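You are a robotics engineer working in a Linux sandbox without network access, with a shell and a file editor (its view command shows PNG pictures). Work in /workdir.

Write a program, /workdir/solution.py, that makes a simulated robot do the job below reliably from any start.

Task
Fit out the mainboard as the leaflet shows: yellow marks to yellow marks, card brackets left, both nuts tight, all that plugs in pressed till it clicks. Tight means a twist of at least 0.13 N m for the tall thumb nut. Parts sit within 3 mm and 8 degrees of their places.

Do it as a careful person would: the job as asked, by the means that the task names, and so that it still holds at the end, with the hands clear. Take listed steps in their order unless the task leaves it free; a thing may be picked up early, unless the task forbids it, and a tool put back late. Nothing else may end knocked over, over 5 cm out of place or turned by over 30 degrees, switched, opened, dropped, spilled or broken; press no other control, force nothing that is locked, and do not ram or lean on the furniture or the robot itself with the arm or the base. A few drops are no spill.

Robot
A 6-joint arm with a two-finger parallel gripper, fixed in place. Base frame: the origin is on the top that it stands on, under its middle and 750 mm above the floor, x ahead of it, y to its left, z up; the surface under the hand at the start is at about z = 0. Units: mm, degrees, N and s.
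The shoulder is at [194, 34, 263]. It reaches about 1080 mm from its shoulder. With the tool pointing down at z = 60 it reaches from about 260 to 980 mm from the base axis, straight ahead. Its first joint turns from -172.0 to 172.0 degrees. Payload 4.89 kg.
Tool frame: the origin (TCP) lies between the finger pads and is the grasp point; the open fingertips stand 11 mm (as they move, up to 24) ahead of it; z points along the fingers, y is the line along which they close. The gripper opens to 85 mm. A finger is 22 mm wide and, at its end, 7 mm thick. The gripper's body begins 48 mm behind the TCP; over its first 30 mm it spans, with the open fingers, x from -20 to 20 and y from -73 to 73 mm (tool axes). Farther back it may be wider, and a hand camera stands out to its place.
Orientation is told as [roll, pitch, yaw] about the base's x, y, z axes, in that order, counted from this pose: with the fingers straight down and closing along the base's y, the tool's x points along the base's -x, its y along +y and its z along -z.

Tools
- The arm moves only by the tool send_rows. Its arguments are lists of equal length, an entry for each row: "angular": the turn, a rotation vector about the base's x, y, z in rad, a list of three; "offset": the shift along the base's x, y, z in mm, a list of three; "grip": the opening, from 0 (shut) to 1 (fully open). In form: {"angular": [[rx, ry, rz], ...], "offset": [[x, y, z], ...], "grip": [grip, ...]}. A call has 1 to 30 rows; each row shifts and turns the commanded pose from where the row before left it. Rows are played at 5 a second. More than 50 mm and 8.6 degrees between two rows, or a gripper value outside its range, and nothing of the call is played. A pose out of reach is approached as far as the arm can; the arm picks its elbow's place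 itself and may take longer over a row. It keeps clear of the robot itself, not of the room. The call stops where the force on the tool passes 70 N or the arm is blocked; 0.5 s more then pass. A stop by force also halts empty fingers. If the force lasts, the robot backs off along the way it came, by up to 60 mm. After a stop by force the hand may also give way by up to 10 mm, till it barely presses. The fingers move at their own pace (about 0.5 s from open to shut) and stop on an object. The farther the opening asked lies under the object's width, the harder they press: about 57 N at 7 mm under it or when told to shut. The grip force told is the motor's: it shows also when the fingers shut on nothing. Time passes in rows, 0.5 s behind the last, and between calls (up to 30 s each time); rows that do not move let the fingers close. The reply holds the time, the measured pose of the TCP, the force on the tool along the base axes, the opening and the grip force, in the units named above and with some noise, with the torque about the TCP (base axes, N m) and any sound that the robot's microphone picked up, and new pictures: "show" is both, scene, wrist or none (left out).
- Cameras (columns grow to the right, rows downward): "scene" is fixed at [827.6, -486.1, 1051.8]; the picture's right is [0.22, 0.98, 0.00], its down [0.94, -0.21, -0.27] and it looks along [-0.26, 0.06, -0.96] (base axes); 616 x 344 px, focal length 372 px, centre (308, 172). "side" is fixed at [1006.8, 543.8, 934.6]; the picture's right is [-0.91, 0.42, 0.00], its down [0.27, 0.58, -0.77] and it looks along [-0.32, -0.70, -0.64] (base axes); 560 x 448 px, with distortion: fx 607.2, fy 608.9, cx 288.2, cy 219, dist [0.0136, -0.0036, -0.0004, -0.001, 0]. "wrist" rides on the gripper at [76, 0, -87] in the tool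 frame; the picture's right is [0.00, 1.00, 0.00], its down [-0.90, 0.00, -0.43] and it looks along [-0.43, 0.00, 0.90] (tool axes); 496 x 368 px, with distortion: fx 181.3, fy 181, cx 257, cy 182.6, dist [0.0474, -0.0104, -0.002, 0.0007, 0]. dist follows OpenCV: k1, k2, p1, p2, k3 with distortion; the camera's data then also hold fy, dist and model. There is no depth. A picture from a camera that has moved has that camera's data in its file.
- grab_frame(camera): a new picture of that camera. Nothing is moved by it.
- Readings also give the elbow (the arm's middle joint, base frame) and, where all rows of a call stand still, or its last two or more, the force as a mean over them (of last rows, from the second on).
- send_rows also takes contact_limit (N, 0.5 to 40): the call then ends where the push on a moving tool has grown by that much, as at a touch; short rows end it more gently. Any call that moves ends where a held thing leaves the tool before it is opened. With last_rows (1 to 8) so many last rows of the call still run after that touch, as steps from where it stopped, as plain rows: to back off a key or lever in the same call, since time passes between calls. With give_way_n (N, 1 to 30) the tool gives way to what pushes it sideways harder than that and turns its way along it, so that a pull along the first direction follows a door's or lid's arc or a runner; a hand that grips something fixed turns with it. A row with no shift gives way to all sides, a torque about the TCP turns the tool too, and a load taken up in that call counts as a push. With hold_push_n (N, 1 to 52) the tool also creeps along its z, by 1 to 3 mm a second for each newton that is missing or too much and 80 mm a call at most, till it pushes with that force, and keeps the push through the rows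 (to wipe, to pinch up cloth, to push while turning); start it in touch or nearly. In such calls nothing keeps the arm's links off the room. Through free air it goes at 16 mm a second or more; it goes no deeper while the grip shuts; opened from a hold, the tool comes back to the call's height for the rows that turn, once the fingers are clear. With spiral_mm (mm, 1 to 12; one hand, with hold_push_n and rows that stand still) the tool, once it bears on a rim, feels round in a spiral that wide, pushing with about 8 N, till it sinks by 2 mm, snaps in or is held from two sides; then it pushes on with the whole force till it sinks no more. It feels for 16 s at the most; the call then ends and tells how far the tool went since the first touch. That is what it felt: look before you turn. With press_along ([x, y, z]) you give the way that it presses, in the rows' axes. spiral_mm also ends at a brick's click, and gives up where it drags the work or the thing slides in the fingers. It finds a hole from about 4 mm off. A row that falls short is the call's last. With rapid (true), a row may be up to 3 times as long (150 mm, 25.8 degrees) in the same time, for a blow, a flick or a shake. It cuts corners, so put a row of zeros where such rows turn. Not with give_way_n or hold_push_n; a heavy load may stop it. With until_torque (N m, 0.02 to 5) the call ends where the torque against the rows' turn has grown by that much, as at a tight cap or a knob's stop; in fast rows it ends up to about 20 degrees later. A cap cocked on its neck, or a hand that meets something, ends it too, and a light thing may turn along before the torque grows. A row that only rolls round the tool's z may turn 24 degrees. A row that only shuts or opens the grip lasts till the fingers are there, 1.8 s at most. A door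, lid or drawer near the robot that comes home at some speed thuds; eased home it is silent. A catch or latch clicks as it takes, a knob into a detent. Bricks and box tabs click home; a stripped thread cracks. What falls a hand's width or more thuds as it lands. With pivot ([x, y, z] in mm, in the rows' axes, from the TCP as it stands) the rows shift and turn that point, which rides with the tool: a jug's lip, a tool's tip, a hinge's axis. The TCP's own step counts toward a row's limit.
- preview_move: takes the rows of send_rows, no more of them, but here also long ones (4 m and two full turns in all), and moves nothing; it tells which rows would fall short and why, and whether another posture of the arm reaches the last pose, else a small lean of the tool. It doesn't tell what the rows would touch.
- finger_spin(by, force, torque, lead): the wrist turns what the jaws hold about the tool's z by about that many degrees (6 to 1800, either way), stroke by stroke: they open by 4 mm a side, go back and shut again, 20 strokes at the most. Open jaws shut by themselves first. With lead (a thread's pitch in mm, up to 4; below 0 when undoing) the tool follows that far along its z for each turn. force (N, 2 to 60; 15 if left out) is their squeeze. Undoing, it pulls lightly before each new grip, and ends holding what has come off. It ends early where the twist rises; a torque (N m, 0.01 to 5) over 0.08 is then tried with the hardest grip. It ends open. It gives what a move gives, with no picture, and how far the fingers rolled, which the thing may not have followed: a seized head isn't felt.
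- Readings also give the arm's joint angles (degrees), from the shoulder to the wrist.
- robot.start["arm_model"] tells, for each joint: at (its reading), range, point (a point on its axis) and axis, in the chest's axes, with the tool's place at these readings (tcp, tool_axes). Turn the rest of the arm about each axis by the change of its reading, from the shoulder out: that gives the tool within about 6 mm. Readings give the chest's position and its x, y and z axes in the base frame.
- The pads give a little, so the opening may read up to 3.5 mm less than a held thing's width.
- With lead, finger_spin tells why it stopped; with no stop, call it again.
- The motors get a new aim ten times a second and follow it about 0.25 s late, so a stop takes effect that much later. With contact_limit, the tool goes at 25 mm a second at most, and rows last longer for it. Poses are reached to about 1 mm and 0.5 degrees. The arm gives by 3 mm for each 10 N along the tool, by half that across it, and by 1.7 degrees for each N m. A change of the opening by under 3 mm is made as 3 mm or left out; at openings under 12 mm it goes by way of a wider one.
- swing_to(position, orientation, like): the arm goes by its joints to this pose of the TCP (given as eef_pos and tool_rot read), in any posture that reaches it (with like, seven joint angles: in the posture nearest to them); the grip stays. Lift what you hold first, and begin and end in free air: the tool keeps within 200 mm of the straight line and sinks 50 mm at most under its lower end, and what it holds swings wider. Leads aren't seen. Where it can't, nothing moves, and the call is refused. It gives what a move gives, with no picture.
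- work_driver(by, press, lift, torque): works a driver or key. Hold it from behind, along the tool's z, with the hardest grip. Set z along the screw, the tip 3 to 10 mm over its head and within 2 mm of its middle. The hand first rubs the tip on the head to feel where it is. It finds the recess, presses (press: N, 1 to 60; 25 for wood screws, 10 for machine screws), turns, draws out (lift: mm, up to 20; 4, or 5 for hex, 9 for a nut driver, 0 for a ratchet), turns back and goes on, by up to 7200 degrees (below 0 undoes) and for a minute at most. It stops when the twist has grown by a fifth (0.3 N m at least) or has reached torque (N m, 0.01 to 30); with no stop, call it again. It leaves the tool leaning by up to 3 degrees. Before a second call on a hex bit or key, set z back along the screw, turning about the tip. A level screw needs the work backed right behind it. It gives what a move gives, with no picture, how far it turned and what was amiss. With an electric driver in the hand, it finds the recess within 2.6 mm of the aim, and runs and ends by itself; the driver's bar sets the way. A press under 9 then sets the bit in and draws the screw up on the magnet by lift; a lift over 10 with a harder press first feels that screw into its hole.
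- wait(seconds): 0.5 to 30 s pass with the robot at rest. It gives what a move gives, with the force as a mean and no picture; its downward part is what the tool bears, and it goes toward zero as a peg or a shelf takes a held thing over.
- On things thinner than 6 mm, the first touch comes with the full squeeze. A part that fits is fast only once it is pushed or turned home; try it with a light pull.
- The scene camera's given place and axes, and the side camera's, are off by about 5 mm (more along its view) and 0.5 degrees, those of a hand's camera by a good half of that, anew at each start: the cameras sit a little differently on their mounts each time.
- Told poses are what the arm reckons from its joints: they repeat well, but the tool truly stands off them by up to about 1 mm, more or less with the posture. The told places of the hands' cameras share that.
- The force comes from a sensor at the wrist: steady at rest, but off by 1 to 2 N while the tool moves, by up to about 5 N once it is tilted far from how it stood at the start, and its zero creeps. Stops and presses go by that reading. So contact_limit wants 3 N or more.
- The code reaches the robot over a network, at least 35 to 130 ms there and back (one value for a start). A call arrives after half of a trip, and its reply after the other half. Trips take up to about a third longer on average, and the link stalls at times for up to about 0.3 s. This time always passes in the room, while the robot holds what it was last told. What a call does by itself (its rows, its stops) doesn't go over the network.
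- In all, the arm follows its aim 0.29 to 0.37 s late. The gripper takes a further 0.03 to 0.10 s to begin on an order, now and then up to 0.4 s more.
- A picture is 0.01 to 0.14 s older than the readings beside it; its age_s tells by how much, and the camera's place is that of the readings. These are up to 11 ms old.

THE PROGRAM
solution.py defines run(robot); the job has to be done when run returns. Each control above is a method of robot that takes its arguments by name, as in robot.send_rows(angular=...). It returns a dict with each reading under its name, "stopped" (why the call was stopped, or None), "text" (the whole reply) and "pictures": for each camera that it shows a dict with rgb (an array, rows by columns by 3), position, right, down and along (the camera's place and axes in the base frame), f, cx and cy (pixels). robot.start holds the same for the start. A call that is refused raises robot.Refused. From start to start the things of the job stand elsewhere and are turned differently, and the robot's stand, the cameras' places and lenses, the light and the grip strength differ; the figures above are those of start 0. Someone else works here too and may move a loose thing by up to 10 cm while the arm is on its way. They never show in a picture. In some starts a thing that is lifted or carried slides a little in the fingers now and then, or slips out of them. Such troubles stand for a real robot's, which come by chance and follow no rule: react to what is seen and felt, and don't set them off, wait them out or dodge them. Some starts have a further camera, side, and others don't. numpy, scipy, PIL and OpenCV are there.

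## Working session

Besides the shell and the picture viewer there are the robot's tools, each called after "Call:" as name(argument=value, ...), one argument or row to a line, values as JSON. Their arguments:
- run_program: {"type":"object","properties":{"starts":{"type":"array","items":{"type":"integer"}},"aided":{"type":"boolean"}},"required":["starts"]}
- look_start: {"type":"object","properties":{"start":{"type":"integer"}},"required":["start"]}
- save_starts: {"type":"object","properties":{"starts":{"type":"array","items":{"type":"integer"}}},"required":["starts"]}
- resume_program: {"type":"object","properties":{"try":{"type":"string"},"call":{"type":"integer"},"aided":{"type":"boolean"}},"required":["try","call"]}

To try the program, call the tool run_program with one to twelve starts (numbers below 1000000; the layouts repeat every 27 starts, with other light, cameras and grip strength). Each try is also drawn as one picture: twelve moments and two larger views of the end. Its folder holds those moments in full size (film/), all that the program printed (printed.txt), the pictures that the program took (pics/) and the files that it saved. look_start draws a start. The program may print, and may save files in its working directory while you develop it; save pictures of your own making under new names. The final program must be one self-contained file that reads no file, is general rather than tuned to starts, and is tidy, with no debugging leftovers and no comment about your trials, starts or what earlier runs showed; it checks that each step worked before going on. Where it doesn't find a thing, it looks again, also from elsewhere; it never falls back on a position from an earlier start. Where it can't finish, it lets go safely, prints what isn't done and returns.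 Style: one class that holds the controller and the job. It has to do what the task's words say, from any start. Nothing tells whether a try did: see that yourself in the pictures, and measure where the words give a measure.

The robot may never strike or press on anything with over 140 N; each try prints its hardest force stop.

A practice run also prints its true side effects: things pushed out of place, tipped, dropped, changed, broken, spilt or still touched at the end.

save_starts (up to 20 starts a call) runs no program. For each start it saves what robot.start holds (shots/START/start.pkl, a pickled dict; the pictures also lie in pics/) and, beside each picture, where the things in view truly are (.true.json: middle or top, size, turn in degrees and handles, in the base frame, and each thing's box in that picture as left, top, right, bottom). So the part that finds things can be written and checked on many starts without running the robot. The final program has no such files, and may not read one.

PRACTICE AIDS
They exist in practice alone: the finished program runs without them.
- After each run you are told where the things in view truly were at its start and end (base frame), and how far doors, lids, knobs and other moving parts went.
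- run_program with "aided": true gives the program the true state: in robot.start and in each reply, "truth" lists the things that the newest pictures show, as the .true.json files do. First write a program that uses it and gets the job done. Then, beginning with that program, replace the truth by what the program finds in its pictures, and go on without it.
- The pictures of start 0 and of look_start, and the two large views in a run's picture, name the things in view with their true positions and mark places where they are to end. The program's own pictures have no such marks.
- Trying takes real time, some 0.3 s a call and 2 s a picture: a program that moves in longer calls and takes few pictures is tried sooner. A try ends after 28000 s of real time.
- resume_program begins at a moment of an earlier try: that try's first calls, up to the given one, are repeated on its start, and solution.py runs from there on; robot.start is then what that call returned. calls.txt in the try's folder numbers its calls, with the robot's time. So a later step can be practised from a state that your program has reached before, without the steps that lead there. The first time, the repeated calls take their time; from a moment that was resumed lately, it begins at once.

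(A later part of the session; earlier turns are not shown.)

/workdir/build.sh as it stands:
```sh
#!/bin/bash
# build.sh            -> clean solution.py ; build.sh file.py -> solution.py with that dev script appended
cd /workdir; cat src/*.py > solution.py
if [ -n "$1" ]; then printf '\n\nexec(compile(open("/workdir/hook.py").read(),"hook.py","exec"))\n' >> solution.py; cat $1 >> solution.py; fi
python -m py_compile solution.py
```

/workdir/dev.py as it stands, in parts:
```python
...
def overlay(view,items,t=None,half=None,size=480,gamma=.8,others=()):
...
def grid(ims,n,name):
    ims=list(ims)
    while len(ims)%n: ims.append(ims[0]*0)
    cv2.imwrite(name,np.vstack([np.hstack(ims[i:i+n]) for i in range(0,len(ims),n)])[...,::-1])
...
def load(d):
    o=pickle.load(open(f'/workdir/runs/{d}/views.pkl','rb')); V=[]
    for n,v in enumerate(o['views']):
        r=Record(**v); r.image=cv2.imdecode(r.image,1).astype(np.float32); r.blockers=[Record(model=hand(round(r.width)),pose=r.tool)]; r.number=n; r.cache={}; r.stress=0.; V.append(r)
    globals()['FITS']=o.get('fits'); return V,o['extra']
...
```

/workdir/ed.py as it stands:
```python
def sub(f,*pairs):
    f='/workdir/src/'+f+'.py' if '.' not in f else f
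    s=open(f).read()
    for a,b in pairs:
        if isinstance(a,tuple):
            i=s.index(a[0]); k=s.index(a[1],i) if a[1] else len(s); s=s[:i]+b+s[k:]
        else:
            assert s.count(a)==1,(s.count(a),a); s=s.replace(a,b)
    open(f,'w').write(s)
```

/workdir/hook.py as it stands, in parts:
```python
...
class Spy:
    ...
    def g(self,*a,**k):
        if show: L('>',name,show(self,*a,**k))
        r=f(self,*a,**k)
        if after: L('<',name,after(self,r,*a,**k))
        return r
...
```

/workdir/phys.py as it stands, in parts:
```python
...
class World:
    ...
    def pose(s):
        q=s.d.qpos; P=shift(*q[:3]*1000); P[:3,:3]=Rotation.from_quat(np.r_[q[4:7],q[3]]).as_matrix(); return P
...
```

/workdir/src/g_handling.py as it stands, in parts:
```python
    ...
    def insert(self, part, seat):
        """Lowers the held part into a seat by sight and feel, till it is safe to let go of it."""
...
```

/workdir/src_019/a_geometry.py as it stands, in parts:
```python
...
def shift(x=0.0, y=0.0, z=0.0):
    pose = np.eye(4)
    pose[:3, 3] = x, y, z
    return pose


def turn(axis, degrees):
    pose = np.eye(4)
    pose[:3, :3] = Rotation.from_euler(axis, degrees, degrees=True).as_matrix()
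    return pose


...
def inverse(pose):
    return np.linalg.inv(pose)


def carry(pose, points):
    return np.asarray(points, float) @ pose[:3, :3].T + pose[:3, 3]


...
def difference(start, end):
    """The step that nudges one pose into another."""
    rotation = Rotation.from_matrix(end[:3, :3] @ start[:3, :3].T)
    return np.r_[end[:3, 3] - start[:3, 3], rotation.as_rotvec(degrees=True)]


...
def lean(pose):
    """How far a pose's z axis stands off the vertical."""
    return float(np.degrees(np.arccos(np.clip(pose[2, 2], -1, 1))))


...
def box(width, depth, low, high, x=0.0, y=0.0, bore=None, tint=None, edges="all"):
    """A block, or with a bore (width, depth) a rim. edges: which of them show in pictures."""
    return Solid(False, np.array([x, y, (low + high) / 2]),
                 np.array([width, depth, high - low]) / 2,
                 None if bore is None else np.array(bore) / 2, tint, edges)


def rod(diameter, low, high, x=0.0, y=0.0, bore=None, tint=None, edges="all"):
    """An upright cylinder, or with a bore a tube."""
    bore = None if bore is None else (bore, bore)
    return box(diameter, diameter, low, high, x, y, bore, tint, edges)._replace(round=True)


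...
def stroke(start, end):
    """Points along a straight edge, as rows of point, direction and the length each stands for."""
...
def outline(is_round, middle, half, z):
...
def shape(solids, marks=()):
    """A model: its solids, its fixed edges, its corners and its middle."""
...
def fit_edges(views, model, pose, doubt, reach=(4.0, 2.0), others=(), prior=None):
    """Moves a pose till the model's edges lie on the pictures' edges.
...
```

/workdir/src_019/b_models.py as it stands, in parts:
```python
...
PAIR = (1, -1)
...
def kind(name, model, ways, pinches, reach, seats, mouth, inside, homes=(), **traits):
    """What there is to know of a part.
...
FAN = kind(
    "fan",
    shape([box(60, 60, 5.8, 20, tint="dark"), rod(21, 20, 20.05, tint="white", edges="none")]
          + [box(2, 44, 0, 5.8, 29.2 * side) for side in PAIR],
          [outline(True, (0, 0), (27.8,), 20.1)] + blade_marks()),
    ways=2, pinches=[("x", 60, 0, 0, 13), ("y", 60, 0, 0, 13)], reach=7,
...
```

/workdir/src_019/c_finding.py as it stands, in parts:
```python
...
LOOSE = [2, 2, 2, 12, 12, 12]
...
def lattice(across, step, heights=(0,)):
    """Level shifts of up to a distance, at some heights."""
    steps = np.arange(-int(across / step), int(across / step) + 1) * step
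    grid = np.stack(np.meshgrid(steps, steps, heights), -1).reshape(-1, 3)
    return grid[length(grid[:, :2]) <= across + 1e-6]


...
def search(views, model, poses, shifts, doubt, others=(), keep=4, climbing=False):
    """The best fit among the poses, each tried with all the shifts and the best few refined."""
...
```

```bash
cd /workdir; cat src/c_finding.py
```

```text
# ---------------------------------------------------------------- finding things

# Each tint's hue and how far it may stray (degrees), and its ranges of saturation and brightness.
TINTS = {
    "mat": (203, 14, (0.15, 0.48), (0.33, 2)),
    "wood": (34, 10, (0.20, 0.56), (0.40, 2)),
    "pink": (352, 24, (0.08, 0.42), (0.36, 2)),
    "blue": (220, 16, (0.42, 2), (0.20, 2)),
    "yellow": (50, 13, (0.20, 2), (0.50, 2)),
    "green": (138, 30, (0.16, 2), (0.15, 2)),
    "red": (3, 12, (0.42, 2), (0.25, 2)),
    "orange": (26, 14, (0.44, 2), (0.35, 2)),
    "copper": (36, 24, (0.15, 2), (0.08, 2)),
    "teal": (178, 16, (0.22, 2), (0.15, 2)),
    "white": (0, 360, (-1, 0.14), (0.52, 2)),
    "dark": (0, 360, (-1, 0.45), (-1, 0.46)),
}
COLOURS = {"mat": (143, 183, 205), "pink": (243, 206, 210), "green": (125, 175, 145),
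           "wood": (207, 172, 120), "white": (225, 225, 220), "yellow": (240, 215, 120), None: (140, 142, 142)}
DIRECTIONS = 8
MAP_PITCH = 2.5
BOARD_REACH = 145.0
TALL = 24.0
SURE = 0.45
LOOSE = [2, 2, 2, 12, 12, 12]


def within(values, low, high, softness):
    return np.clip(np.minimum(values - low, high - values) / softness + 0.5, 0, 1)


def tint_map(view, tint):
    """How well each pixel has a tint. What is none of the backgrounds counts as metal."""
    if tint not in view.cache:
        if tint == "metal":
            found = 1 - np.max([tint_map(view, name) for name in ("mat", "wood", "pink", "green")], 0)
        else:
            smooth = cv2.GaussianBlur(view.image, (0, 0), 0.6) / 255
            hue, saturation, brightness = cv2.split(cv2.cvtColor(smooth, cv2.COLOR_RGB2HSV))
            middle, stray, saturations, brightnesses = TINTS[tint]
            found = (within(wrap(hue - middle), -stray, stray, 8)
                     * within(saturation, *saturations, 0.07)
                     * within(brightness, *brightnesses, 0.14))
        view.cache[tint] = found.astype(np.float32)
    return view.cache[tint]


def edge_maps(view):
    """For each direction, how much more than is usual nearby an edge faces that way at a pixel."""
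    if "edges" not in view.cache:
        smooth = cv2.GaussianBlur(view.image, (0, 0), 0.7)
        dx, dy = (cv2.Sobel(smooth, cv2.CV_32F, k, 1 - k) / 8 for k in (1, 0))
        xx, xy, yy = (dx * dx).sum(-1), (dx * dy).sum(-1), (dy * dy).sum(-1)
        power = xx + yy + 1e-6
        crest = power / (power + 30) * power / ndimage.maximum_filter(power, 3)
        maps = []
        for angle in np.arange(DIRECTIONS) * np.pi / DIRECTIONS:
            cos, sin = float(np.cos(angle)), float(np.sin(angle))
            facing = crest * ((xx * cos * cos + 2 * xy * cos * sin + yy * sin * sin) / power) ** 3
            maps.append(cv2.GaussianBlur(facing, (0, 0), 0.6) - 0.6 * cv2.blur(facing, (13, 13)))
        view.cache["edges"] = np.vstack(maps)
    return view.cache["edges"]


def match(view, model, middle, reach, pitch):
    """The likeliest flat pose of a large model within reach of a point, by its colours alone."""
    def chroma(image):
        return np.float32(image / (image.sum(-1, keepdims=True) + 30))

    def square(half):
        steps = np.arange(-int(half / pitch), int(half / pitch) + 1) * pitch
        return np.stack(np.meshgrid(steps, steps, [0.0]), -1)[:, :, 0]

    grid = square(model.radius) + model.middle
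    drawing, covered = np.zeros(grid.shape), np.zeros(grid.shape[:2], bool)
    for solid in sorted(model.solids, key=lambda solid: solid.middle[2] + solid.half[2]):
        grid[..., 2] = solid.middle[2]
        inside = distance([solid], grid) < 0
        drawing[inside], covered[inside] = COLOURS[solid.tint], True
    drawing = (chroma(drawing) - chroma(drawing)[covered].mean(0)) * covered[..., None]
    pixels = project(view, ground := square(reach + model.radius) + middle)
    picture = chroma(sample(cv2.GaussianBlur(view.image, (0, 0), 1), pixels))
    picture[~framed(view, pixels)] = np.median(chroma(view.image), (0, 1))
    best, half = Record(score=-1.0), len(grid) // 2
    for yaw in np.arange(0, 360, 3.0):
        spin = cv2.getRotationMatrix2D((half, half), -yaw, 1)
        turned, mask = (cv2.warpAffine(np.float32(layer), spin, grid.shape[:2])
                        for layer in (drawing, covered))
        scores = cv2.matchTemplate(picture - picture.mean((0, 1)), turned, cv2.TM_CCOEFF_NORMED,
                                   mask=np.uint8(mask > 0.5))
        scores[~(np.abs(scores) < 1)] = 0
        row, column = np.unravel_index(scores.argmax(), scores.shape)
        if scores[row, column] > best.score:
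            pose = place(*ground[row + half, column + half], yaw) @ shift(*-model.middle[:2])
            best = Record(pose=pose, score=float(scores[row, column]))
    return best


def calibrate(views, board):
    """The board's pose and the hand camera's offset from its told place, from views all round.

    The board is taken to lie level, at the height given.
    """
    def moved(values):
        return nudged(board, np.r_[values[:2], 0, 0, 0, values[2]]), nudged(np.eye(4), values[3:])

    def misses(values):
        pose, mount = moved(values)
        return np.concatenate(
            [np.linalg.solve(fit.spread, difference(
                fit.pose @ centring, view.pose @ inverse(view.told @ mount) @ pose @ centring))
             for view, fit in zip(views, fits)] + [values[3:] / (4, 4, 4, 0.3, 0.3, 0.3)])

    centring, values = shift(*BOARD.middle), np.zeros(9)
    for astray, reach in ((26, (5, 3)), (8, (5, 3)), (0, (3, 2)), (0, (1.5,))):
        pose, mount = moved(values)
        for view in views:
            view.pose = view.told @ mount
        starts = [best_shift([view], BOARD, pose, lattice(astray, 1.5), ()).pose for view in views]
        fits = [fit_edges([view], BOARD, start, [5, 5, 3, 1, 1, 2], reach) for view, start in zip(views, starts)]
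        values = optimize.least_squares(misses, values, loss="soft_l1", f_scale=5).x
    pose, mount = moved(values)
    for view in views:
        view.pose = view.told @ mount
    return Record(pose=pose, mount=mount, score=min(fit.score for fit in fits))


def paint(view, model, pose, others=()):
    """Points spread over the model as it shows, each one's solid, and -1 for those just around."""
    corners = project(view, carry(pose, model.corners))
    size = view.image.shape[1::-1]
    low, high = np.clip(corners.min(0), 0, size), np.clip(corners.max(0), 0, size)
    if corners.min() < -5000:
        low, high = np.zeros(2), np.array(size)
    pitch = max(np.sqrt(np.prod(high - low + 2) / (8 * model.radius + 60)), 1.0)
    margin = 3 * pitch
    grid = np.stack(np.meshgrid(*(np.arange(a - margin, b + margin, pitch)
                                  for a, b in zip(low, high))), -1)
    back = inverse(pose)
    eye, rays = carry(back, view.pose[:3, 3]), sight(view, grid) @ pose[:3, :3]
    depth, owner = np.full(len(rays), np.inf), np.full(len(rays), -2)
    for number, solid in enumerate(model.solids):
        starts = np.broadcast_to(eye - solid.middle, rays.shape)
        enter, leave = crossing(solid.round, solid.half, starts, rays)
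        if solid.bore is not None:
            free_from, free_to = crossing(solid.round, np.r_[solid.bore, 1e4], starts, rays)
            enter = np.where((free_from < enter) & (enter < free_to), free_to, enter)
        hit = (enter < leave) & (enter < depth)
        depth[hit], owner[hit] = enter[hit], number
    inside = (owner >= 0).reshape(grid.shape[:2])
    gap = ndimage.distance_transform_edt(~inside).ravel()
    around = (gap * pitch > 1.2) & (gap < 2.9)
    depth[around], owner[around] = length(eye - model.middle), -1
    points = carry(pose, eye + rays[owner > -2] * depth[owner > -2, None])
    seen = in_sight(view, points, others)
    return points[seen], owner[owner > -2][seen]


def lattice(across, step, heights=(0,)):
    """Level shifts of up to a distance, at some heights."""
    steps = np.arange(-int(across / step), int(across / step) + 1) * step
    grid = np.stack(np.meshgrid(steps, steps, heights), -1).reshape(-1, 3)
    return grid[length(grid[:, :2]) <= across + 1e-6]


def likeness(views, model, pose, shifts=np.zeros((1, 3)), others=()):
    """How well the pictures' edges and their colours bear out the model, for each shift of it."""
    def shifted(view, points):
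        moves = pixel_rates(view, points).reshape(-1, 3) @ shifts.T
        pixels = project(view, points)[:, None] + moves.reshape(-1, 2, len(shifts)).swapaxes(1, 2)
        return np.clip(pixels, 0, np.subtract(view.image.shape[1::-1], 1))

    edge_sum, edge_share = np.zeros(len(shifts)), 10.0
    tints = {solid.tint for solid in model.solids} - {None} | {"new"}
    inside, around = {tint: [] for tint in tints}, {tint: [] for tint in tints}
    for view in views:
        edges = visible_edges(view, model, pose, others)
        if len(edges) < 4:
            continue
        points, _, normals, shares = drawn(view, edges[::len(edges) // 400 + 1], pose)
        layers = np.round(np.arctan2(normals[:, 1], normals[:, 0]) / np.pi * DIRECTIONS) % DIRECTIONS
        pixels = shifted(view, points)
        pixels[..., 1] += layers[:, None] * len(view.image)
        edge_sum += shares @ sample(edge_maps(view), pixels)
        edge_share += shares.sum()
        points, owners = paint(view, model, pose, others)
        pixels = shifted(view, points)
        for tint in tints if "new" in view.cache else tints - {"new"}:
            numbers = [n for n, solid in enumerate(model.solids) if tint in (solid.tint, "new")]
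            inside[tint].append(sample(tint_map(view, tint), pixels[np.isin(owners, numbers)]))
            around[tint].append(sample(tint_map(view, tint), pixels[owners == -1]))
    colour_sum, colour_share = np.zeros(len(shifts)), 2.0
    for tint in tints:
        if inside[tint]:
            on, off = np.vstack(inside[tint]), np.vstack(around[tint])
            share = np.sqrt(len(on)) * (2 if tint == "new" else 1)
            colour_sum += share * (on.sum(0) / max(len(on), 1) - 0.7 * off.sum(0) / max(len(off), 1))
            colour_share += share
    return edge_sum / edge_share, colour_sum / colour_share


def best_shift(views, model, pose, shifts, others):
    edges, colours = likeness(views, model, pose, shifts, others)
    scores = edges + colours / 2
    return Record(score=scores.max(), pose=shift(*shifts[scores.argmax()]) @ pose)


def climb(views, model, pose, others):
    """Turns and shifts a pose, in ever smaller steps, for as long as the pictures agree better."""
    levers = np.sqrt((model.half ** 2).sum() - model.half ** 2)
    for step in np.array([0.3, 0.15]) * min(levers.min(), 25):
        shifts = lattice(step, step / 2, np.linspace(-step, step, 5))
        best = best_shift(views, model, pose, shifts, others)
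        for _ in range(5):
            for axis, side in product(range(3), PAIR):
                swing = np.r_[0, 0, 0, np.degrees(side * step / levers[axis]) * best.pose[:3, axis]]
                turned = nudged(best.pose, swing, carry(best.pose, model.middle))
                best = max(best, best_shift(views, model, turned, shifts, others),
                           key=lambda trial: trial.score)
            if best.pose is pose:
                break
            pose = best.pose
    return pose


def search(views, model, poses, shifts, doubt, others=(), keep=4, climbing=False):
    """The best fit among the poses, each tried with all the shifts and the best few refined."""
    others = in_the_way(views, others, carry(poses[0], model.middle), model.radius + length(shifts).max())
    trials = [best_shift(views, model, pose, shifts, others) for pose in poses]
    fits = []
    for trial in sorted(trials, key=lambda trial: -trial.score)[:keep]:
        pose = climb(views, model, trial.pose, others) if climbing else trial.pose
        fit = fit_edges(views, model, pose, doubt, (3, 2, 1.5), others)
        fit.edges, fit.colours = np.ravel(likeness(views, model, fit.pose, others=others))
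        fit.merit = min((fit.score + fit.edges + fit.colours / 2) / 2, 0.15 + 1.2 * fit.colours)
        fit.rank = fit.merit + 0.08 * np.log(fit.seen + 1)
        fits.append(fit)
    return max(fits, key=lambda fit: fit.rank)


def fit_in_hand(view, model, pose, pivot, slack, others=()):
    """Where a held part is: as it was gripped, unless the picture shows that it slid or swung.

    It slides downward between the pads and swings about the pivot; slack tells how far it may also
    have crept in other directions. All that shows in the edges that run across the picture.
    """
    view, axes = Record(**vars(view) | dict(stress=0.85)), view.tool[:3, :3]
    closing = axes[:, 1]
    down = unit(closing * closing[2] - UP)
    drops, drifts = (grid.ravel() for grid in np.meshgrid(
        np.arange(-4, 14.1, 0.5), np.arange(-6, 7) * slack / 2))
    shifts = np.outer(drops, down) + np.outer(drifts, np.cross(closing, down))
    costs = (0.003 * drops + 0.001 * np.maximum(drops - 5, 0) ** 2
             + 0.01 * (np.maximum(-drops, 0) + np.abs(drifts)) / slack)
    trials = []
    for angle in range(-18, 19, 2):
        swung = nudged(pose, np.r_[0, 0, 0, angle * closing], pivot)
        scores = likeness([view], model, swung, shifts, others)[0] - costs
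        cost = costs[scores.argmax()] + 0.003 * abs(angle) / slack
        trials.append((scores.max() + costs[scores.argmax()] - cost, 2.2 * cost + 0.1,
                       shift(*shifts[scores.argmax()]) @ swung))
    doubt = np.kron(np.eye(2), axes) * [slack, 0.3, slack, 0.3, 2 * slack, 0.5]
    fits = []
    for _, cost, start in [(0, 0, pose)] + sorted(trials, key=lambda trial: -trial[0])[:3]:
        fit = fit_edges([view], model, start, doubt, (2, 1.5), others)
        fit.rank = fit.score + likeness([view], model, fit.pose, others=others)[0][0] - cost
        fits.append(fit)
    return max(fits, key=lambda fit: fit.rank)


def lying_poses(kind, askew=False):
    """Poses, with its middle at the origin, in which a part may lie on a face or lean askew."""
    model = kind.model
    period = 360 / kind.ways if kind.ways else 1
    step = np.clip(320 / model.radius, 5, 22.5)
    roll_steps = {22: 90, 45: 45, 68: 30, 90: 30} if askew else {0: 360, 68: 90, 90: 90}
    if not askew and model.half[2] < 0.6 * model.half[:2].min():
        roll_steps = {0: 360}
    if not kind.flips:
        roll_steps |= {180 - pitch: rolls for pitch, rolls in roll_steps.items()}
    poses = []
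    for pitch, rolls in roll_steps.items():
        for roll in np.arange(0, period, rolls):
            tipped = turn("y", pitch) @ turn("z", roll) @ shift(*-model.middle)
            if np.ptp(carry(tipped, model.corners)[:, 2]) < 85:
                yaws = np.arange(0, 360 if pitch % 180 else period, step)
                poses += [turn("z", yaw) @ tipped for yaw in yaws]
    return poses


def resting_on(model, pose, spot):
    """The pose with the model's middle over a spot and its lowest point level with that."""
    middle = carry(pose, model.middle)
    return shift(*spot - (*middle[:2], carry(pose, model.corners)[:, 2].min())) @ pose


def upright(kind, pose):
    """Of the poses that look alike for a part that has no right way up, the one with z upward."""
    if kind.flips and pose[2, 2] < 0:
        return pose @ shift(z=2 * kind.model.middle[2]) @ turn("x", 180)
    return pose


def plus_side_up(views, pose):
    """The pose of the coin cell, turned over if need be so that its z axis leaves the marked face."""
    over = pose @ shift(z=2 * CELL.model.middle[2]) @ turn("x", 180)
    if pose[2, 2] < 0:
        pose, over = over, pose
    marks = []
    for view in views:
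        middle, around = (sample(view.image, project(view, carry(pose, points))).mean(-1) for points in (
            lattice(1.5, 0.5, [3.2]), outline(True, (0, 0), (5.5,), 3.2)[:, :3]))
        marks.append(1 - middle.min() / np.median(around))
    return pose if max(marks) > 0.06 else over


def keep_roll(part, pose, always=False):
    """A new pose for a round part, without the turn about its own axis that a fit may add."""
    if part.kind.ways and not always:
        return pose
    return pose @ turn("z", -heading((inverse(part.pose) @ pose)[:3, 0]))


def is_at(kind, pose, goal, way, angle):
    """Whether a part is within a distance and an angle of a pose, or of one that looks alike."""
    miss = inverse(goal) @ upright(kind, pose)
    twist = wrap(heading(miss[:3, 0]), 360 / kind.ways) if kind.ways and not kind.play else 0
    return (length(carry(miss, kind.model.middle) - kind.model.middle) < way
            and max(lean(miss), abs(twist)) < angle)


def nearest(views, point, count):
    """Those of the views that show a point best."""
    showing = [view for view in views if in_sight(view, point[None])[0]]
    ranked = sorted(showing, key=lambda view: length(view.pose[:3, 3] - point))
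    return [view for view in ranked[:count] if unit(view.pose[:3, 3] - point)[2] > 0.6]


def oddness(colours, surface):
    """How little each colour looks like those on a surface near it, shadows allowed for."""
    total = colours.sum(-1, keepdims=True) + 30
    looks = np.float32(np.concatenate([colours / total / 0.035, np.log(total) / 0.6], -1))
    usual = overall = np.median(looks[surface], 0)
    for _ in range(2):
        plain = np.float32(surface & (length(looks - usual) < 1.2))
        usual = ((cv2.GaussianBlur(looks * plain[..., None], (0, 0), 8) + 0.02 * overall)
                 / (cv2.GaussianBlur(plain, (0, 0), 8)[..., None] + 0.02))
    return np.clip(2 * length(looks - usual) - 1, 0, 1)


def odd_spots(views, mat, others, size):
    """The places on table, mat and holders that show an unknown thing of a size, with their strengths.

    The views are laid over each other at two heights: for flat things and for tall ones.
    """
    steps = np.arange(-560, 560, MAP_PITCH), np.arange(-252, 180, MAP_PITCH)
    grid = np.stack(np.meshgrid(*steps, [HOLDER_LEVEL + 0.1]), -1)[:, :, 0]
    on_holder = distance(SLABS.solids, grid) < 0.5
    points = carry(mat, grid)
    tallies = np.zeros((2, *on_holder.shape, 2), np.float32)
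    for view in views:
        eye = carry(inverse(mat), view.pose[:3, 3])
        rays = unit(grid - eye)
        ground = grid - rays * grid[..., 2:] / rays[..., 2:]
        beyond = (np.abs(ground - MAT.middle) - MAT.half)[..., :2]
        seen = (rays[..., 2] < -0.76) & ((beyond[..., 1] < -1) | (ground[..., 1] > 0))
        seen[seen] = in_sight(view, points[seen], others)
        if not seen.any():
            continue
        window = ndimage.find_objects(seen.astype(int))[0]
        seen, off_mat, bare = seen[window], beyond[window].max(-1) > 0, ~on_holder[window]
        colours, odd = sample(view.image, project(view, points[window])), np.ones(seen.shape)
        for surface in (~bare, bare & off_mat, bare & ~off_mat):
            if (surface & seen).sum() > 60:
                near = ndimage.binary_dilation(surface, iterations=2)
                odd[near] = np.minimum(odd, oddness(colours, surface & seen))[near]
            else:
                seen &= ~surface
        weight = ndimage.binary_erosion(seen) * rays[window][..., 2] ** 8
        tally = np.zeros_like(tallies[0])
        tally[window] = np.stack([weight * ndimage.grey_opening(odd * seen, 3), weight], -1)
        under = tuple((eye - grid[0, 0])[:2] / MAP_PITCH)
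        raising = cv2.getRotationMatrix2D(under, 0, 1 - TALL / (eye[2] - HOLDER_LEVEL))
        tallies += tally, cv2.warpAffine(tally, raising, on_holder.shape[::-1])
    odd = (tallies[..., 0] / (tallies[..., 1] + 0.03)).max(0) * np.where(on_holder, 0.7, 1)
    return peaks(odd[..., None], points - (HOLDER_LEVEL + 0.1) * UP, size, 0.12)


def mark_changes(view, before, level):
    """Gives a view the tint "new" where it differs from an earlier one from about the same place."""
    grid = np.stack(np.meshgrid(*map(np.arange, view.image.shape[1::-1])), -1)
    pixels = project(before, on_level(view, grid, level)).reshape(grid.shape)
    now, then = (cv2.GaussianBlur(image, (0, 0), 0.8) + 1
                 for image in (view.image, sample(before.image, pixels, cv2.INTER_CUBIC)))
    then *= np.median(now / then, (0, 1))
    shade = np.clip((now * then).sum(-1) / (then * then).sum(-1), 0.78, 1.12)
    slack = 5 + 0.02 * length(then) + 0.5 * length(np.hypot(*np.gradient(then, axis=(0, 1))))
    view.cache["new"] = np.float32(np.clip(length(now - shade[..., None] * then) / slack - 1, 0, 1))
    return view


def new_spots(views, board, size):
    """The places on the board where such views show a new thing of a size, with their strengths."""
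    steps = np.arange(-BOARD_REACH, BOARD_REACH, MAP_PITCH)
    points = carry(board, np.stack(np.meshgrid(steps, steps, np.arange(0, 65, 8)), -1))
    seen = [in_sight(view, points.reshape(-1, 3)).reshape(points.shape[:-1]) for view in views]
    new = [sample(ndimage.grey_opening(view.cache["new"], 3), project(view, points)) for view in views]
    return peaks(np.mean(np.multiply(new, seen), 0), points[:, :, 0], size, 0.25)


def peaks(layers, points, size, least):
    """The points under which a stack of maps has a blot of a size, each behind its strength."""
    blur = max(0.3 * size, 3.5) / MAP_PITCH
    strength = ndimage.gaussian_filter(layers, (blur, blur, 0)).max(-1)
    strength += 0.05 * ndimage.gaussian_filter(strength, 2 * blur)
    tops = (strength == ndimage.maximum_filter(strength, 7)) & (strength > least)
    return list(zip(strength[tops], points[tops]))
```

```bash
cd /workdir; export OMP_NUM_THREADS=1; python lg.py '019_start153' 'fan' 2 | tail -9 | cut -c1-170; python lg.py '019_start161' 'cell' 1 | cut -c1-140;  python lg.py '019_start142' 'fan' 0 | cut -c1-140; cat off.py; grep -n "^def \|^[A-Z]*=" dev.py
```

```text
426 touch [0.9 -0.6 7.3] [0.1 -0.1 -0.2] F [1.4,-1.6,0.5] w 59.6
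427 {push: 9.7,sp: 3} -> SANK [1.0 -0.2 5.7] [0.2 0.7 0.4] F [-0.7,-1.7,3.1] w 59.6
428 {push: 28.7} [1.1 -1.4 -0.1] [-0.4 0.7 0.3] F [-6.7,3.8,26.6] w 59.6 HEARD: 'snap'
429 {} [1.0 -1.4 0.] [-0.4 0.8 0.3] F [-4.1,-0.4,8.1] w 59.6
429 > release [1.0 -1.4 0.] [-0.4 0.8 0.3] w 59.6
430 {} [542.4,-402.1,81.6] F [0.8,-1.9,0.7] w 68.1
431 {} [542.4,-400.5,113.4] F [0.5,-1.2,0] w 68.1
431 < make_sure HOME
431 STATE 431 wall 2979s cpu 513s
##### 019_start161
361 ===== coin cell
363 < plan_for cpu 193
363 > pick coin cell at [-207.9 -115.1 19.4] lean 0 tilt 0 w 20 area 24 room 4.0
364 #162 coin cell v [168] s0.66 n96 m0.69 e0.35 c0.74 [0.2,-0.1,0,0,0,0] lean 0
369 FORCED DROP coin cell [-49. -107. 43.]
370 SETBACK the held thing left the tool
372 > find_again coin cell
374 #163 coin cell v [170] s0.27 n42 m0.22 e06 c0.22 [3.8,-1.8,-0.1,-2.0,-4.4,0] lean 4.9
374 #164 coin cell v [169,170] s0.67 n78 m0.38 e0.22 c0.20 [-1.8,-0.1,0,-2.3,-2.5,0] lean 3.5
374 #165 coin cell v [170,169] s0.89 n75 m0.84 e0.44 c0.70 [-1.5,1.0,-0.7,0,-178.7,0.7] lean 178.6
374 > inspect coin cell at [-95.1 -98. 17.5] lean 179
379 #166 coin cell v [171,172,173,174] s0.81 n340 m0.81 e0.48 c0.68 [-0.1,-0.1,0,0.5,-1.6,0] lean 179.7
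379 #167 coin cell v [171,172,173,174] s0.81 n340 m0.81 e0.48 c0.68 [-0.1,-0.1,0.2,0,179.6,0.1] lean 179.6
379 plus side up True
379 < inspect 0.8 lean 0
379 < plan_for cpu 206
379 > pick coin cell at [-95.2 -97.8 17.6] lean 0 tilt 27 w 20 area 4 room 0
380 #168 coin cell v [176] s0.89 n59 m0.85 e0.47 c0.69 [0.1,-0.3,0,0,0,0] lean 0.3
382 SETBACK the grip has the wrong width
384 > find_again coin cell
386 #169 coin cell v [178] s0.28 n43 m0.23 e07 c0.20 [4.0,-0.6,-0.1,-0.1,-3.4,0] lean 3.5
386 #170 coin cell v [177,178] s0.63 n76 m0.41 e0.19 c0.22 [-0.4,-0.7,-0.6,-2.7,-5.1,0] lean 5.9
386 #171 coin cell v [178,177] s0.85 n79 m0.82 e0.43 c0.71 [-2.7,1.3,-0.9,0,-178.9,0] lean 178.9
386 > inspect coin cell at [-97.3 -94.3 17.4] lean 179
391 #172 coin cell v [179,180,181,182] s0.83 n351 m0.82 e0.48 c0.66 [-0.5,0.1,0.5,0.1,-0.1,0] lean 179.0
391 #173 coin cell v [179,180,181,182] s0.83 n351 m0.82 e0.48 c0.66 [-0.5,0.1,0.7,0.1,0.9,0] lean 0.9
391 plus side up True
391 < inspect 0.8 lean 1
391 < plan_for cpu 220
391 > pick coin cell at [-97.2 -93.8 17.9] lean 1 tilt 23 w 20 area 5 room 0
392 #174 coin cell v [184] s0.82 n63 m0.80 e0.45 c0.65 [-0.2,0.1,0,0,-0.1,0] lean 0.9
393 {cl: 6} -> TOUCH [685.8,-445.7,50] F [-0.4,1.3,0.5] w 28.3
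394 SETBACK the grip has the wrong width
396 > find_again coin cell
398 #175 coin cell v [186] s0.27 n48 m0.23 e08 c0.21 [2.0,-2.7,-0.1,-0.6,-1.0,0] lean 1.3
398 #176 coin cell v [185,186] s0.63 n78 m0.40 e0.20 c0.20 [-1.0,-0.1,-0.3,-3.1,-2.8,0] lean 4.2
398 #177 coin cell v [186,185] s0.89 n80 m0.85 e0.45 c0.71 [-0.8,0.9,-0.5,0,179.3,2.2] lean 178.4
398 > inspect coin cell at [-97.8 -96.2 17.7] lean 178
403 #178 coin cell v [187,188,189,190] s0.81 n353 m0.82 e0.48 c0.69 [-0.3,-0.2,0.1,-1.4,1.7,0] lean 178.9
403 #179 coin cell v [187,188,189,190] s0.81 n353 m0.82 e0.48 c0.69 [-0.3,-0.2,0.4,0,-178.8,0] lean 178.9
403 plus side up True
403 < inspect 0.8 lean 1
403 < plan_for cpu 234
403 > pick coin cell at [-98. -95.9 17.9] lean 1 tilt 23 w 20 area 5 room 0
404 #180 coin cell v [192] s0.88 n66 m0.84 e0.50 c0.62 [-0.5,0,0,0,0,0] lean 1.0
405 {cl: 6} -> TOUCH [688.0,-447.7,50.3] F [0.2,0.7,0.5] w 28.0
406 SETBACK the grip has the wrong width
408 > find_again coin cell
410 #181 coin cell v [194] s0.28 n42 m0.22 e06 c0.23 [4.1,-1.5,0,-3.5,-5.5,0] lean 6.6
410 #182 coin cell v [193,194] s0.67 n79 m0.39 e0.22 c0.20 [-1.3,0,-0.1,-1.9,-2.4,0] lean 3.1
410 #183 coin cell v [194,193] s0.90 n79 m0.86 e0.47 c0.70 [-2.2,0.5,-0.7,0,-178.8,-0.5] lean 178.8
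410 > inspect coin cell at [-98.2 -97.3 17.6] lean 179
415 #184 coin cell v [195,196,197,198] s0.83 n354 m0.83 e0.49 c0.68 [-0.5,-0.2,-0.1,-0.1,-1.2,0] lean 179.8
415 #185 coin cell v [195,196,197,198] s0.83 n354 m0.83 e0.49 c0.68 [-0.5,-0.2,0.1,0,179.8,0.3] lean 179.8
415 plus side up True
415 < inspect 0.8 lean 0
415 < plan_for cpu 278
415 > pick coin cell at [-98.4 -96.8 17.5] lean 0 tilt 36 w 20 area 5 room 0.1
416 #186 coin cell v [200] s0.83 n60 m0.77 e0.39 c0.65 [0,0.8,0,-0.1,0,0] lean 0.1
419 > set_down at [265. -135. 0.] lean 0 w 19.3
420 inhand 187 coin cell v [201] s0.72 n76 [0,0.2,0.2,-0.2,0,0] lean 0.5
422 {cl: 3.5} -> TOUCH [31.5 234.2 -19.0] [0.2 -0.3 -89.9] F [0,-1.2,0.8] w 19.3
424 > inspect coin cell at [265. -135.2 1.7] lean 0 K
427 #188 coin cell v [202,203,204] s0.88 n270 m0.89 e0.51 c0.80 [0,0.2,-0.4,-0.8,-0.5,0] lean 1.3
427 plus side up True
427 < inspect 0.8 lean 1
427 < plan_for cpu 292
427 > pick coin cell at [265.3 -135.2 1.2] lean 1 tilt 1 w 20 area 18 room 0
428 #189 coin cell v [205] s0.82 n69 m0.78 e0.37 c0.76 [0,0.2,0,0,0,0] lean 1.3
429 {cl: 6} -> TOUCH [730.8,-83.7,30] F [-0.5,0.3,0.7] w 28.3
432 inhand 190 coin cell v [206] s0.57 n72 [0,0,0,0,0,0] lean 0.2
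436 < line_up [0.2 1.3 6.6] [0.3 -0.3 0.1]
437 touch [0.1 1.1 2.0] [0.4 -0.2 0.1] F [-0.8,-0.2,0.6] w 19.6
439 > press_home seat z 24.6 top+tip 51.70
441 touch [700.5,-318.3,53.8] F [-0.6,0,1.2] w 0
442 {push: 29.9} [700.7,-318.1,52.1] F [-7.2,5.0,30.2] w 0 HEARD: 'snap'
444 < press_home height 0.8 cl True
444 < make_sure HOME
##### 019_start142
258 ===== fan
260 < plan_for cpu 248
260 > pick fan at [50.1 -185.1 9.9] lean 0 tilt 0 w 60 area 286 room 12.9
261 > inspect fan at [50.1 -185.1 9.9] lean 0 K
267 < inspect 0.6 lean 1
267 SETBACK it is not where it was
268 < plan_for cpu 297
268 > pick fan at [-18.3 -175.6 9.4] lean 1 tilt 1 w 60 area 286 room 5.7
274 FORCED DROP fan [1. 56. 79.]
275 SETBACK the held thing left the tool
276 > set_down at [380. -160. 0.] lean 0 w 59.7
278 inhand 158 fan v [142] s0.77 n309 [0.1,-2.4,-12.9,12.6,0,0] lean 12.6
280 {cl: 3.5} -> TOUCH [215.8 378.7 -51.0] [-0.1 0.2 -89.9] F [-0.2,-0.5,-0.3] w 59.7
282 > inspect fan at [378.8 -160. 10.2] lean 0 K
285 < inspect 0.6 lean 1
286 < plan_for cpu 300
286 > pick fan at [378.9 -160.3 9.5] lean 1 tilt 1 w 60 area 286 room 12.1
290 {} -> stopped in row 3: the held thing left the tool [757.1,29.2,66.0] F [-0.1,0.3,-1.6] w 51.5
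290 SETBACK stopped in row 3: the held thing left the tool
292 > find_again fan
294 > inspect fan at [41.3 -155.3 33.4] lean 131
302 < inspect 00
306 > inspect fan at [378.7 -161.1 9.6] lean 1
309 < inspect 0.6 lean 1
309 < plan_for cpu 420
309 > pick fan at [378.5 -161.4 9.7] lean 1 tilt 1 w 60 area 286 room 12.0
315 inhand 174 fan v [165] s0.76 n314 [0.1,0.2,0,0,0.6,0] lean 0.5
316 < line_up [0 0.4 9.4] [-0.1 0 -0.3]
317 touch [0.3 0.4 6.0] [-0.1 0 -0.3] F [0.5,0.8,-0.1] w 59.7
318 {push: 7.8,sp: 3} -> SANK [2.0 1.1 0.1] [-0.4 -0.2 -0.2] F [0.4,0.2,-0.5] w 59.7
319 {} [1.1 1.0 0.1] [-0.4 -0.4 -0.2] F [3.7,-0.3,-1.7] w 59.7 ,HEARD: 'snap'
321 < make_sure HOME
from dev import *
import os
START=load('009_start0')[1]['start']
def state(d,call=None):
    fs=sorted(glob.glob(f'/workdir/runs/{d}/states/*.pkl'),key=lambda f:int(os.path.basename(f)[:-4]))
    f=fs[-1] if call is None else [f for f in fs if int(os.path.basename(f)[:-4])>=call][0]
    s=pickle.load(open(f,'rb')); K={k.name:k for k in LEAFLET_ORDER}; j=MainboardJob(Record(start=START))
    j.parts=[Record(kind=K[p['name']],model=K[p['name']].model,**{k:v for k,v in p.items() if k!='name'}) for p in s.pop('_parts')]; j.board.pose=s.pop('_board'); s.pop('_held')
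    j.__dict__.update(s); j.furnish(j.mat); j.tool=j.aim; return j
def part(j,name): return [p for p in j.parts if name in p.kind.name and p.seat is None][0]
5:def overlay(view,items,t=None,half=None,size=480,gamma=.8,others=()):
17:def grid(ims,n,name):
21:def label(im,t,y=16):
23:def desc(T): 
25:def load(d):
31:SURVEYS=['008_start1','008_start3','008_start10']+[f'009_start{s}' for s in (0,5,12,13,17,20,25,31,34,14)]
32:T=lambda m,p:Record(model=m,pose=p)
34:def ortho(v,P,x0,x1,y0,y1,z,res=.25,tick=10):
```

```bash
cd /workdir; export OMP_NUM_THREADS=1; cat > tmp/e1.py <<'E'
import sys; sys.path.insert(0,'/workdir')
from ed import sub
sub('b_models',
(('def blade_marks():','def kind(name'),
'''def fan_face(rim, rotor):
    """The lines on one face of the fan: its frame at one height and its seven blades at another."""
    blade = np.array([(10.5, 3.4, rotor), (25.2, 5.8, rotor), (25.2, -5.8, rotor), (10.5, -3.4, rotor)])
    blades = [carry(turn("z", k * 360 / 7), blade) for k in range(7)]
    return ([outline(False, (0, 0), (30, 30), rim), outline(True, (0, 0), (27.8,), rim)]
            + [stroke(a, b) for corners in blades for a, b in zip(corners, corners[1:])])


'''),
(('''    shape([box(60, 60, 5.8, 20, tint="dark")''','''    ways=2, pinches=[("x", 60, 0, 0, 13)'''),
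'''    shape([box(60, 60, 5.8, 20, bore=(52, 52), tint="dark", edges="none"),
           box(52, 52, 6.8, 19, edges="none"), rod(21, 6.7, 19.1, tint="white", edges="none")]
          + [box(2, 44, 0, 5.8, 29.2 * side, tint="dark") for side in PAIR],
          fan_face(20, 19) + fan_face(5.8, 6.8)
          + [stroke((30 * i, 30 * j, 5.8), (30 * i, 30 * j, 20)) for i in PAIR for j in PAIR]),
'''))
E
python tmp/e1.py; ./build.sh; cat > t30.py <<'E'
"t30.py run:fit,... : ranks of the 8 fan lookalikes"
from dev import *
import dev
for a in sys.argv[1:]:
    d,ks=a.split(':'); d=glob.glob(f'runs/{d}')[0][5:]; V,x=load(d); F=dev.FITS
    for k in ks.split(','):
        f=F[int(k)]; vs=[V[n] for n in f['views']]; m=FAN.model; b=shift(z=12.9); o=f'{d[4:]} {k} n{len(vs)} lean {lean(f["pose"]):.0f} old {f["score"]:.2f}:'
        for fl in (0,180):
            for y in (0,90,180,270):
                P=f['pose']@b@turn('z',y)@turn('x',fl)@inverse(b); g=search(vs,m,[P],lattice(2,1,(-1,0,1)),LOOSE)
                o+=f' {g.rank:.3f}'; 
                if fl==y==0 or g.rank>best.rank: best=g
            o+=' |'
        print(o,f'best s{best.score:.2f} m{best.merit:.2f} e{best.edges:.2f} c{best.colours:.2f}',difference(f['pose']@b,best.pose@b)[:3].round(2),flush=True)
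E
grep -h "search.*fan v \[[0-9]*, " runs/019_start142/log.txt runs/019_start161/log.txt | awk '{print $4,$0}' | grep -E "merit 0\.[5-9]" | cut -c1-110;  python t30.py '019_start137:137,145,146,149,155' '019_start153:137,153,154,157,175'
```

```text
10 [24 70s]      search 10 fan v [11, 12, 16] score 0.67 seen 937 merit 0.64 e0.33 c0.55 [0.14, 0.15, -0.11, 0
156 [267 978s]      search 156 fan v [138, 139, 140] score 0.67 seen 1367 merit 0.65 e0.36 c0.56 [-19.4, -4.16
159 [285 1048s]      search 159 fan v [143, 144, 145] score 0.65 seen 1476 merit 0.66 e0.35 c0.62 [0.33, 0.08,
171 [306 1176s]      search 171 fan v [157, 160, 158] score 0.67 seen 1326 merit 0.63 e0.32 c0.54 [4.11, -3.76
172 [309 1182s]      search 172 fan v [161, 162, 163] score 0.70 seen 1459 merit 0.69 e0.38 c0.60 [0.24, -0.21
10 [24 68s]      search 10 fan v [11, 12, 16] score 0.67 seen 974 merit 0.64 e0.33 c0.58 [-0.19, 0.13, -0.12, 
135 [256 801s]      search 135 fan v [124, 123] score 0.67 seen 584 merit 0.64 e0.31 c0.57 [2.24, 4.8, 4.43, -
136 [261 812s]      search 136 fan v [125, 126, 127, 128] score 0.63 seen 2066 merit 0.61 e0.30 c0.57 [0.05, -
start137 137 n1 lean 0 old 0.80: 1.216 1.135 1.172 1.140 | 1.130 1.018 1.080 1.020 | best s0.62 m0.69 e0.38 c0.74 [ 0.28  0.04 -0.82]
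start137 145 n5 lean 25 old 0.57: 1.141 1.152 1.149 1.154 | 1.144 1.079 1.154 1.084 | best s0.44 m0.50 e0.20 c0.73 [-0.02 -0.09  0.46]
start137 146 n1 lean 25 old 0.65: 1.069 1.046 1.054 1.049 | 1.068 1.004 1.057 1.006 | best s0.50 m0.54 e0.26 c0.65 [-0.11  0.23  0.29]
start137 149 n5 lean 2 old 0.55: 1.206 1.123 1.144 1.122 | 1.185 1.093 1.145 1.088 | best s0.52 m0.54 e0.27 c0.60 [-0.1   0.28 -1.19]
start137 155 n5 lean 1 old 0.57: 1.214 1.118 1.152 1.119 | 1.187 1.084 1.155 1.088 | best s0.52 m0.55 e0.27 c0.61 [-0.1   0.59 -1.26]
start153 137 n1 lean 0 old 0.77: 1.162 1.123 1.142 1.123 | 1.084 1.056 1.068 1.056 | best s0.58 m0.63 e0.36 c0.64 [ 0.26  0.04 -0.62]
start153 153 n3 lean 1 old 0.66: 1.160 1.240 1.160 1.189 | 1.102 1.172 1.103 1.114 | best s0.51 m0.60 e0.33 c0.72 [-0.04 -0.44 -0.32]
start153 154 n1 lean 1 old 0.64: 1.079 1.213 1.081 1.132 | 1.013 1.112 1.016 1.031 | best s0.59 m0.67 e0.38 c0.73 [-0.14  1.41  0.03]
start153 157 n5 lean 1 old 0.60: 1.139 1.234 1.135 1.151 | 1.109 1.173 1.107 1.102 | best s0.53 m0.57 e0.31 c0.57 [-0.06  0.12 -0.75]
start153 175 n5 lean 1 old 0.58: 1.130 1.214 1.129 1.141 | 1.093 1.164 1.096 1.098 | best s0.51 m0.55 e0.30 c0.56 [-0.14  0.01 -0.6 ]
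```

```bash
cd /workdir; export OMP_NUM_THREADS=1; cat > tmp/o.py <<'E'
import sys; sys.path.insert(0,'/workdir')
from dev import *
import dev
V,x=load('019_start137'); F=dev.FITS; m=FAN.model; b=shift(z=12.9); ims=[]
f=F[149]; vs=[V[n] for n in f['views']]
P=f['pose']@b@turn('x',180)@inverse(b); g=search(vs,m,[P],lattice(2,1,(-1,0,1)),LOOSE); print(g.pose[:3,3],carry(g.pose,(0,0,12.9)))
for v in vs[:2]:
    ims.append(overlay(v,[],carry(g.pose,m.middle),45,size=426,gamma=.6)); ims.append(overlay(v,[(m,g.pose)],carry(g.pose,m.middle),45,size=426,gamma=.6))
f=F[137]; v=V[f['views'][0]]
ims.append(overlay(v,[],carry(f['pose'],m.middle),45,size=426,gamma=.6)); ims.append(overlay(v,[(m,f['pose'])],carry(f['pose'],m.middle),45,size=426,gamma=.6))
grid([ims[i] for i in (0,2,4,1,3,5)],3,'v/a.png')
E
python tmp/o.py
```

```text
[ 491.5573584  -399.63148985   81.48375551] [ 490.94563351 -400.04413516   68.60487682]
```

View /workdir/v/a.png

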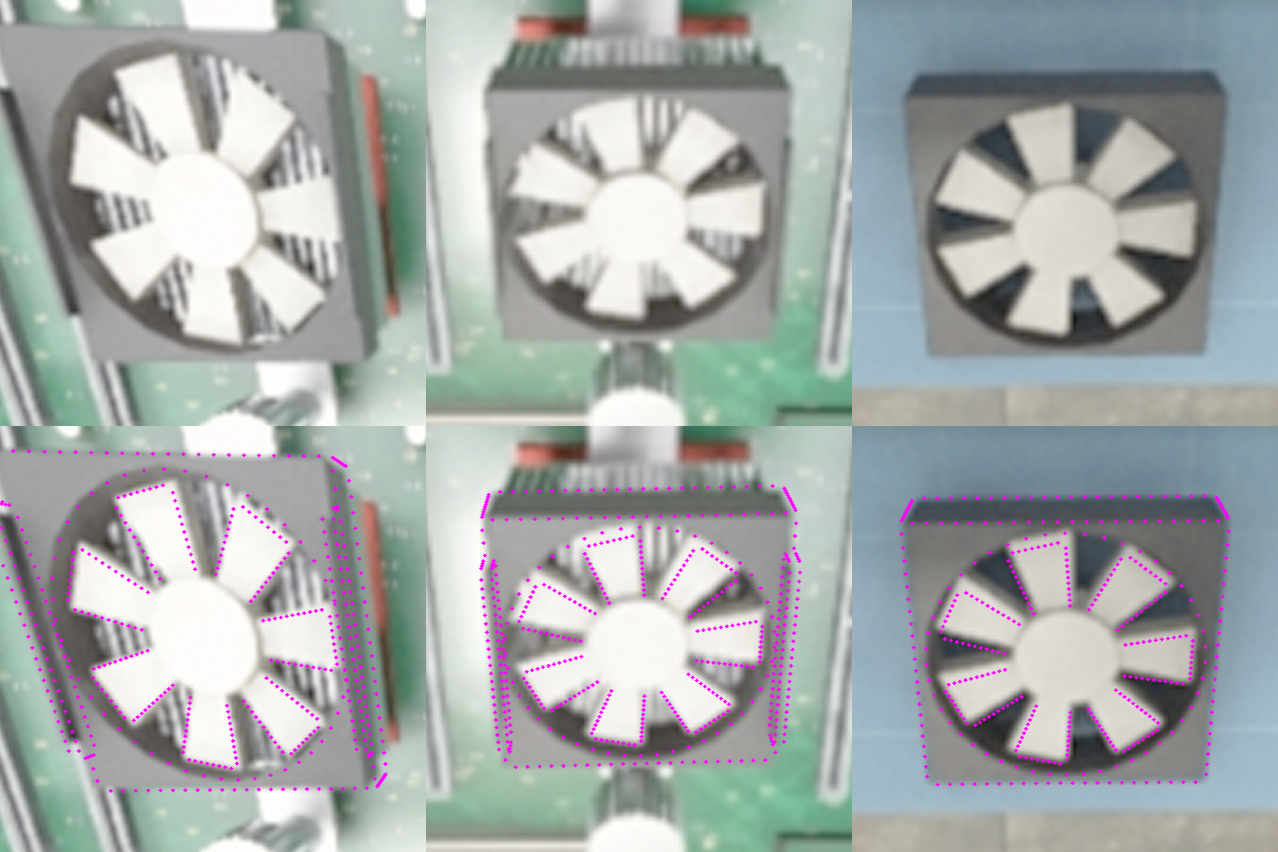

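```bash
cd /workdir; export OMP_NUM_THREADS=1; cat > t31.py <<'E'
from dev import *
import dev
P0=dict(r1=10.5,w1=3.6,r2=26.2,w2=6.1,zt=19,zb=6.8,R=27.8,low=5.8,W=30,sx=29.2,st=2,sl=44,sh=5.8)
def mk(r1,w1,r2,w2,zt,zb,R,low,W,sx,st,sl,sh):
    def face(rim,rotor):
        blade=np.array([(r1,w1,rotor),(r2,w2,rotor),(r2,-w2,rotor),(r1,-w1,rotor)]); B=[carry(turn('z',k*360/7),blade) for k in range(7)]
        return [outline(False,(0,0),(W,W),rim),outline(True,(0,0),(R,),rim)]+[stroke(a,b) for c in B for a,b in zip(c,c[1:])]
    return shape([box(2*W,2*W,low,20,bore=(54,54),tint='dark',edges='none'),box(54,54,zb,zt,edges='none')]+[box(st,sl,low-sh,low,sx*s,tint='dark') for s in PAIR],face(20,zt)+face(low,zb)+[stroke((W*i,W*j,low),(W*i,W*j,20)) for i in PAIR for j in PAIR])
S=[]; b=shift(z=12.9); m=mk(**P0)
for d,ks,fl in (('019_start137',(145,149,155),180),('019_start142',(156,159,172),0),('019_start153',(153,157),0),('019_start161',(136,),0)):
    V,x=load(d); F=dev.FITS
    for k in ks:
        f=F[k]; vs=[V[n] for n in f['views']][:3]
        g=search(vs,m,[f['pose']@b@turn('z',y)@turn('x',fl)@inverse(b) for y in ((0,90,180,270) if not fl else (0,180) if k>145 else (0,180))],lattice(2,1,(-1,0,1)),LOOSE); S.append([vs,g.pose,fl]); print(d,k,round(g.score,2))
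def val(p,fl=None):
    m=mk(**p); r=[fit_edges(vs,m,P,LOOSE,(1.5,)) for vs,P,f in S if fl is None or f==fl]; return np.mean([g.score for g in r]),r
p=dict(P0)
for it in range(2):
    for k,steps,fl in (('r2',.4,0),('w2',.3,0),('w1',.3,0),('zt',.4,0),('R',.3,None),('W',.15,None),('low',.4,None),('zb',.4,180),('sh',.6,180),('sx',.4,180),('st',.4,180),('sl',1,180)):
        c=p[k]+steps*np.arange(-3,4); v=[val(p|{k:x},fl)[0] for x in c]; p[k]=round(float(c[np.argmax(v)]),2); print(k,p[k],np.round(v,3),flush=True)
    for s,g in zip(S,val(p)[1]): s[1]=g.pose
print(p)
E
timeout 550 python t31.py
```

```text
019_start137 145 0.42
019_start137 149 0.47
019_start137 155 0.46
019_start142 156 0.59
019_start142 159 0.57
019_start142 172 0.58
019_start153 153 0.54
019_start153 157 0.56
019_start161 136 0.54
r2 25.8 [0.522 0.542 0.567 0.564 0.539 0.526 0.525]
w2 6.1 [0.512 0.532 0.554 0.567 0.564 0.548 0.53 ]
w1 3.6 [0.52  0.544 0.564 0.567 0.554 0.534 0.515]
zt 17.8 [0.632 0.608 0.585 0.567 0.55  0.534 0.559]
R 28.1 [0.554 0.556 0.564 0.571 0.575 0.572 0.566]
W 29.7 [0.574 0.578 0.577 0.575 0.568 0.563 0.555]
low 4.6 [0.586 0.583 0.58  0.578 0.575 0.573 0.576]
zb 8.0 [0.445 0.458 0.471 0.486 0.499 0.513 0.526]
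sh 4.0 [0.532 0.519 0.517 0.526 0.531 0.529 0.52 ]
sx 28.8 [0.526 0.534 0.543 0.532 0.521 0.527 0.539]
st 2.0 [0.54  0.538 0.54  0.543 0.541 0.532 0.527]
sl 41.0 [0.546 0.544 0.543 0.543 0.543 0.541 0.54 ]
r2 25.8 [0.57  0.592 0.625 0.65  0.635 0.595 0.581]
w2 6.1 [0.596 0.615 0.636 0.65  0.647 0.629 0.611]
w1 3.6 [0.6   0.627 0.647 0.65  0.636 0.614 0.593]
zt 16.6 [0.71  0.698 0.677 0.65  0.623 0.599 0.576]
R 27.8 [0.636 0.653 0.663 0.656 0.635 0.615 0.605]
W 29.7 [0.636 0.652 0.662 0.663 0.654 0.646 0.629]
low 4.6 [0.658 0.66  0.662 0.663 0.661 0.658 0.653]
zb 8.8 [0.51  0.526 0.539 0.548 0.553 0.555 0.554]
sh 2.2 [0.562 0.561 0.561 0.555 0.545 0.542 0.548]
sx 29.6 [0.537 0.542 0.552 0.562 0.567 0.574 0.57 ]
st 1.6 [0.572 0.575 0.577 0.574 0.572 0.566 0.563]
sl 42.0 [0.576 0.576 0.577 0.577 0.577 0.576 0.574]
{'r1': 10.5, 'w1': 3.6, 'r2': 25.8, 'w2': 6.1, 'zt': 16.6, 'zb': 8.8, 'R': 27.8, 'low': 4.6, 'W': 29.7, 'sx': 29.6, 'st': 1.6, 'sl': 42.0, 'sh': 2.2}
```

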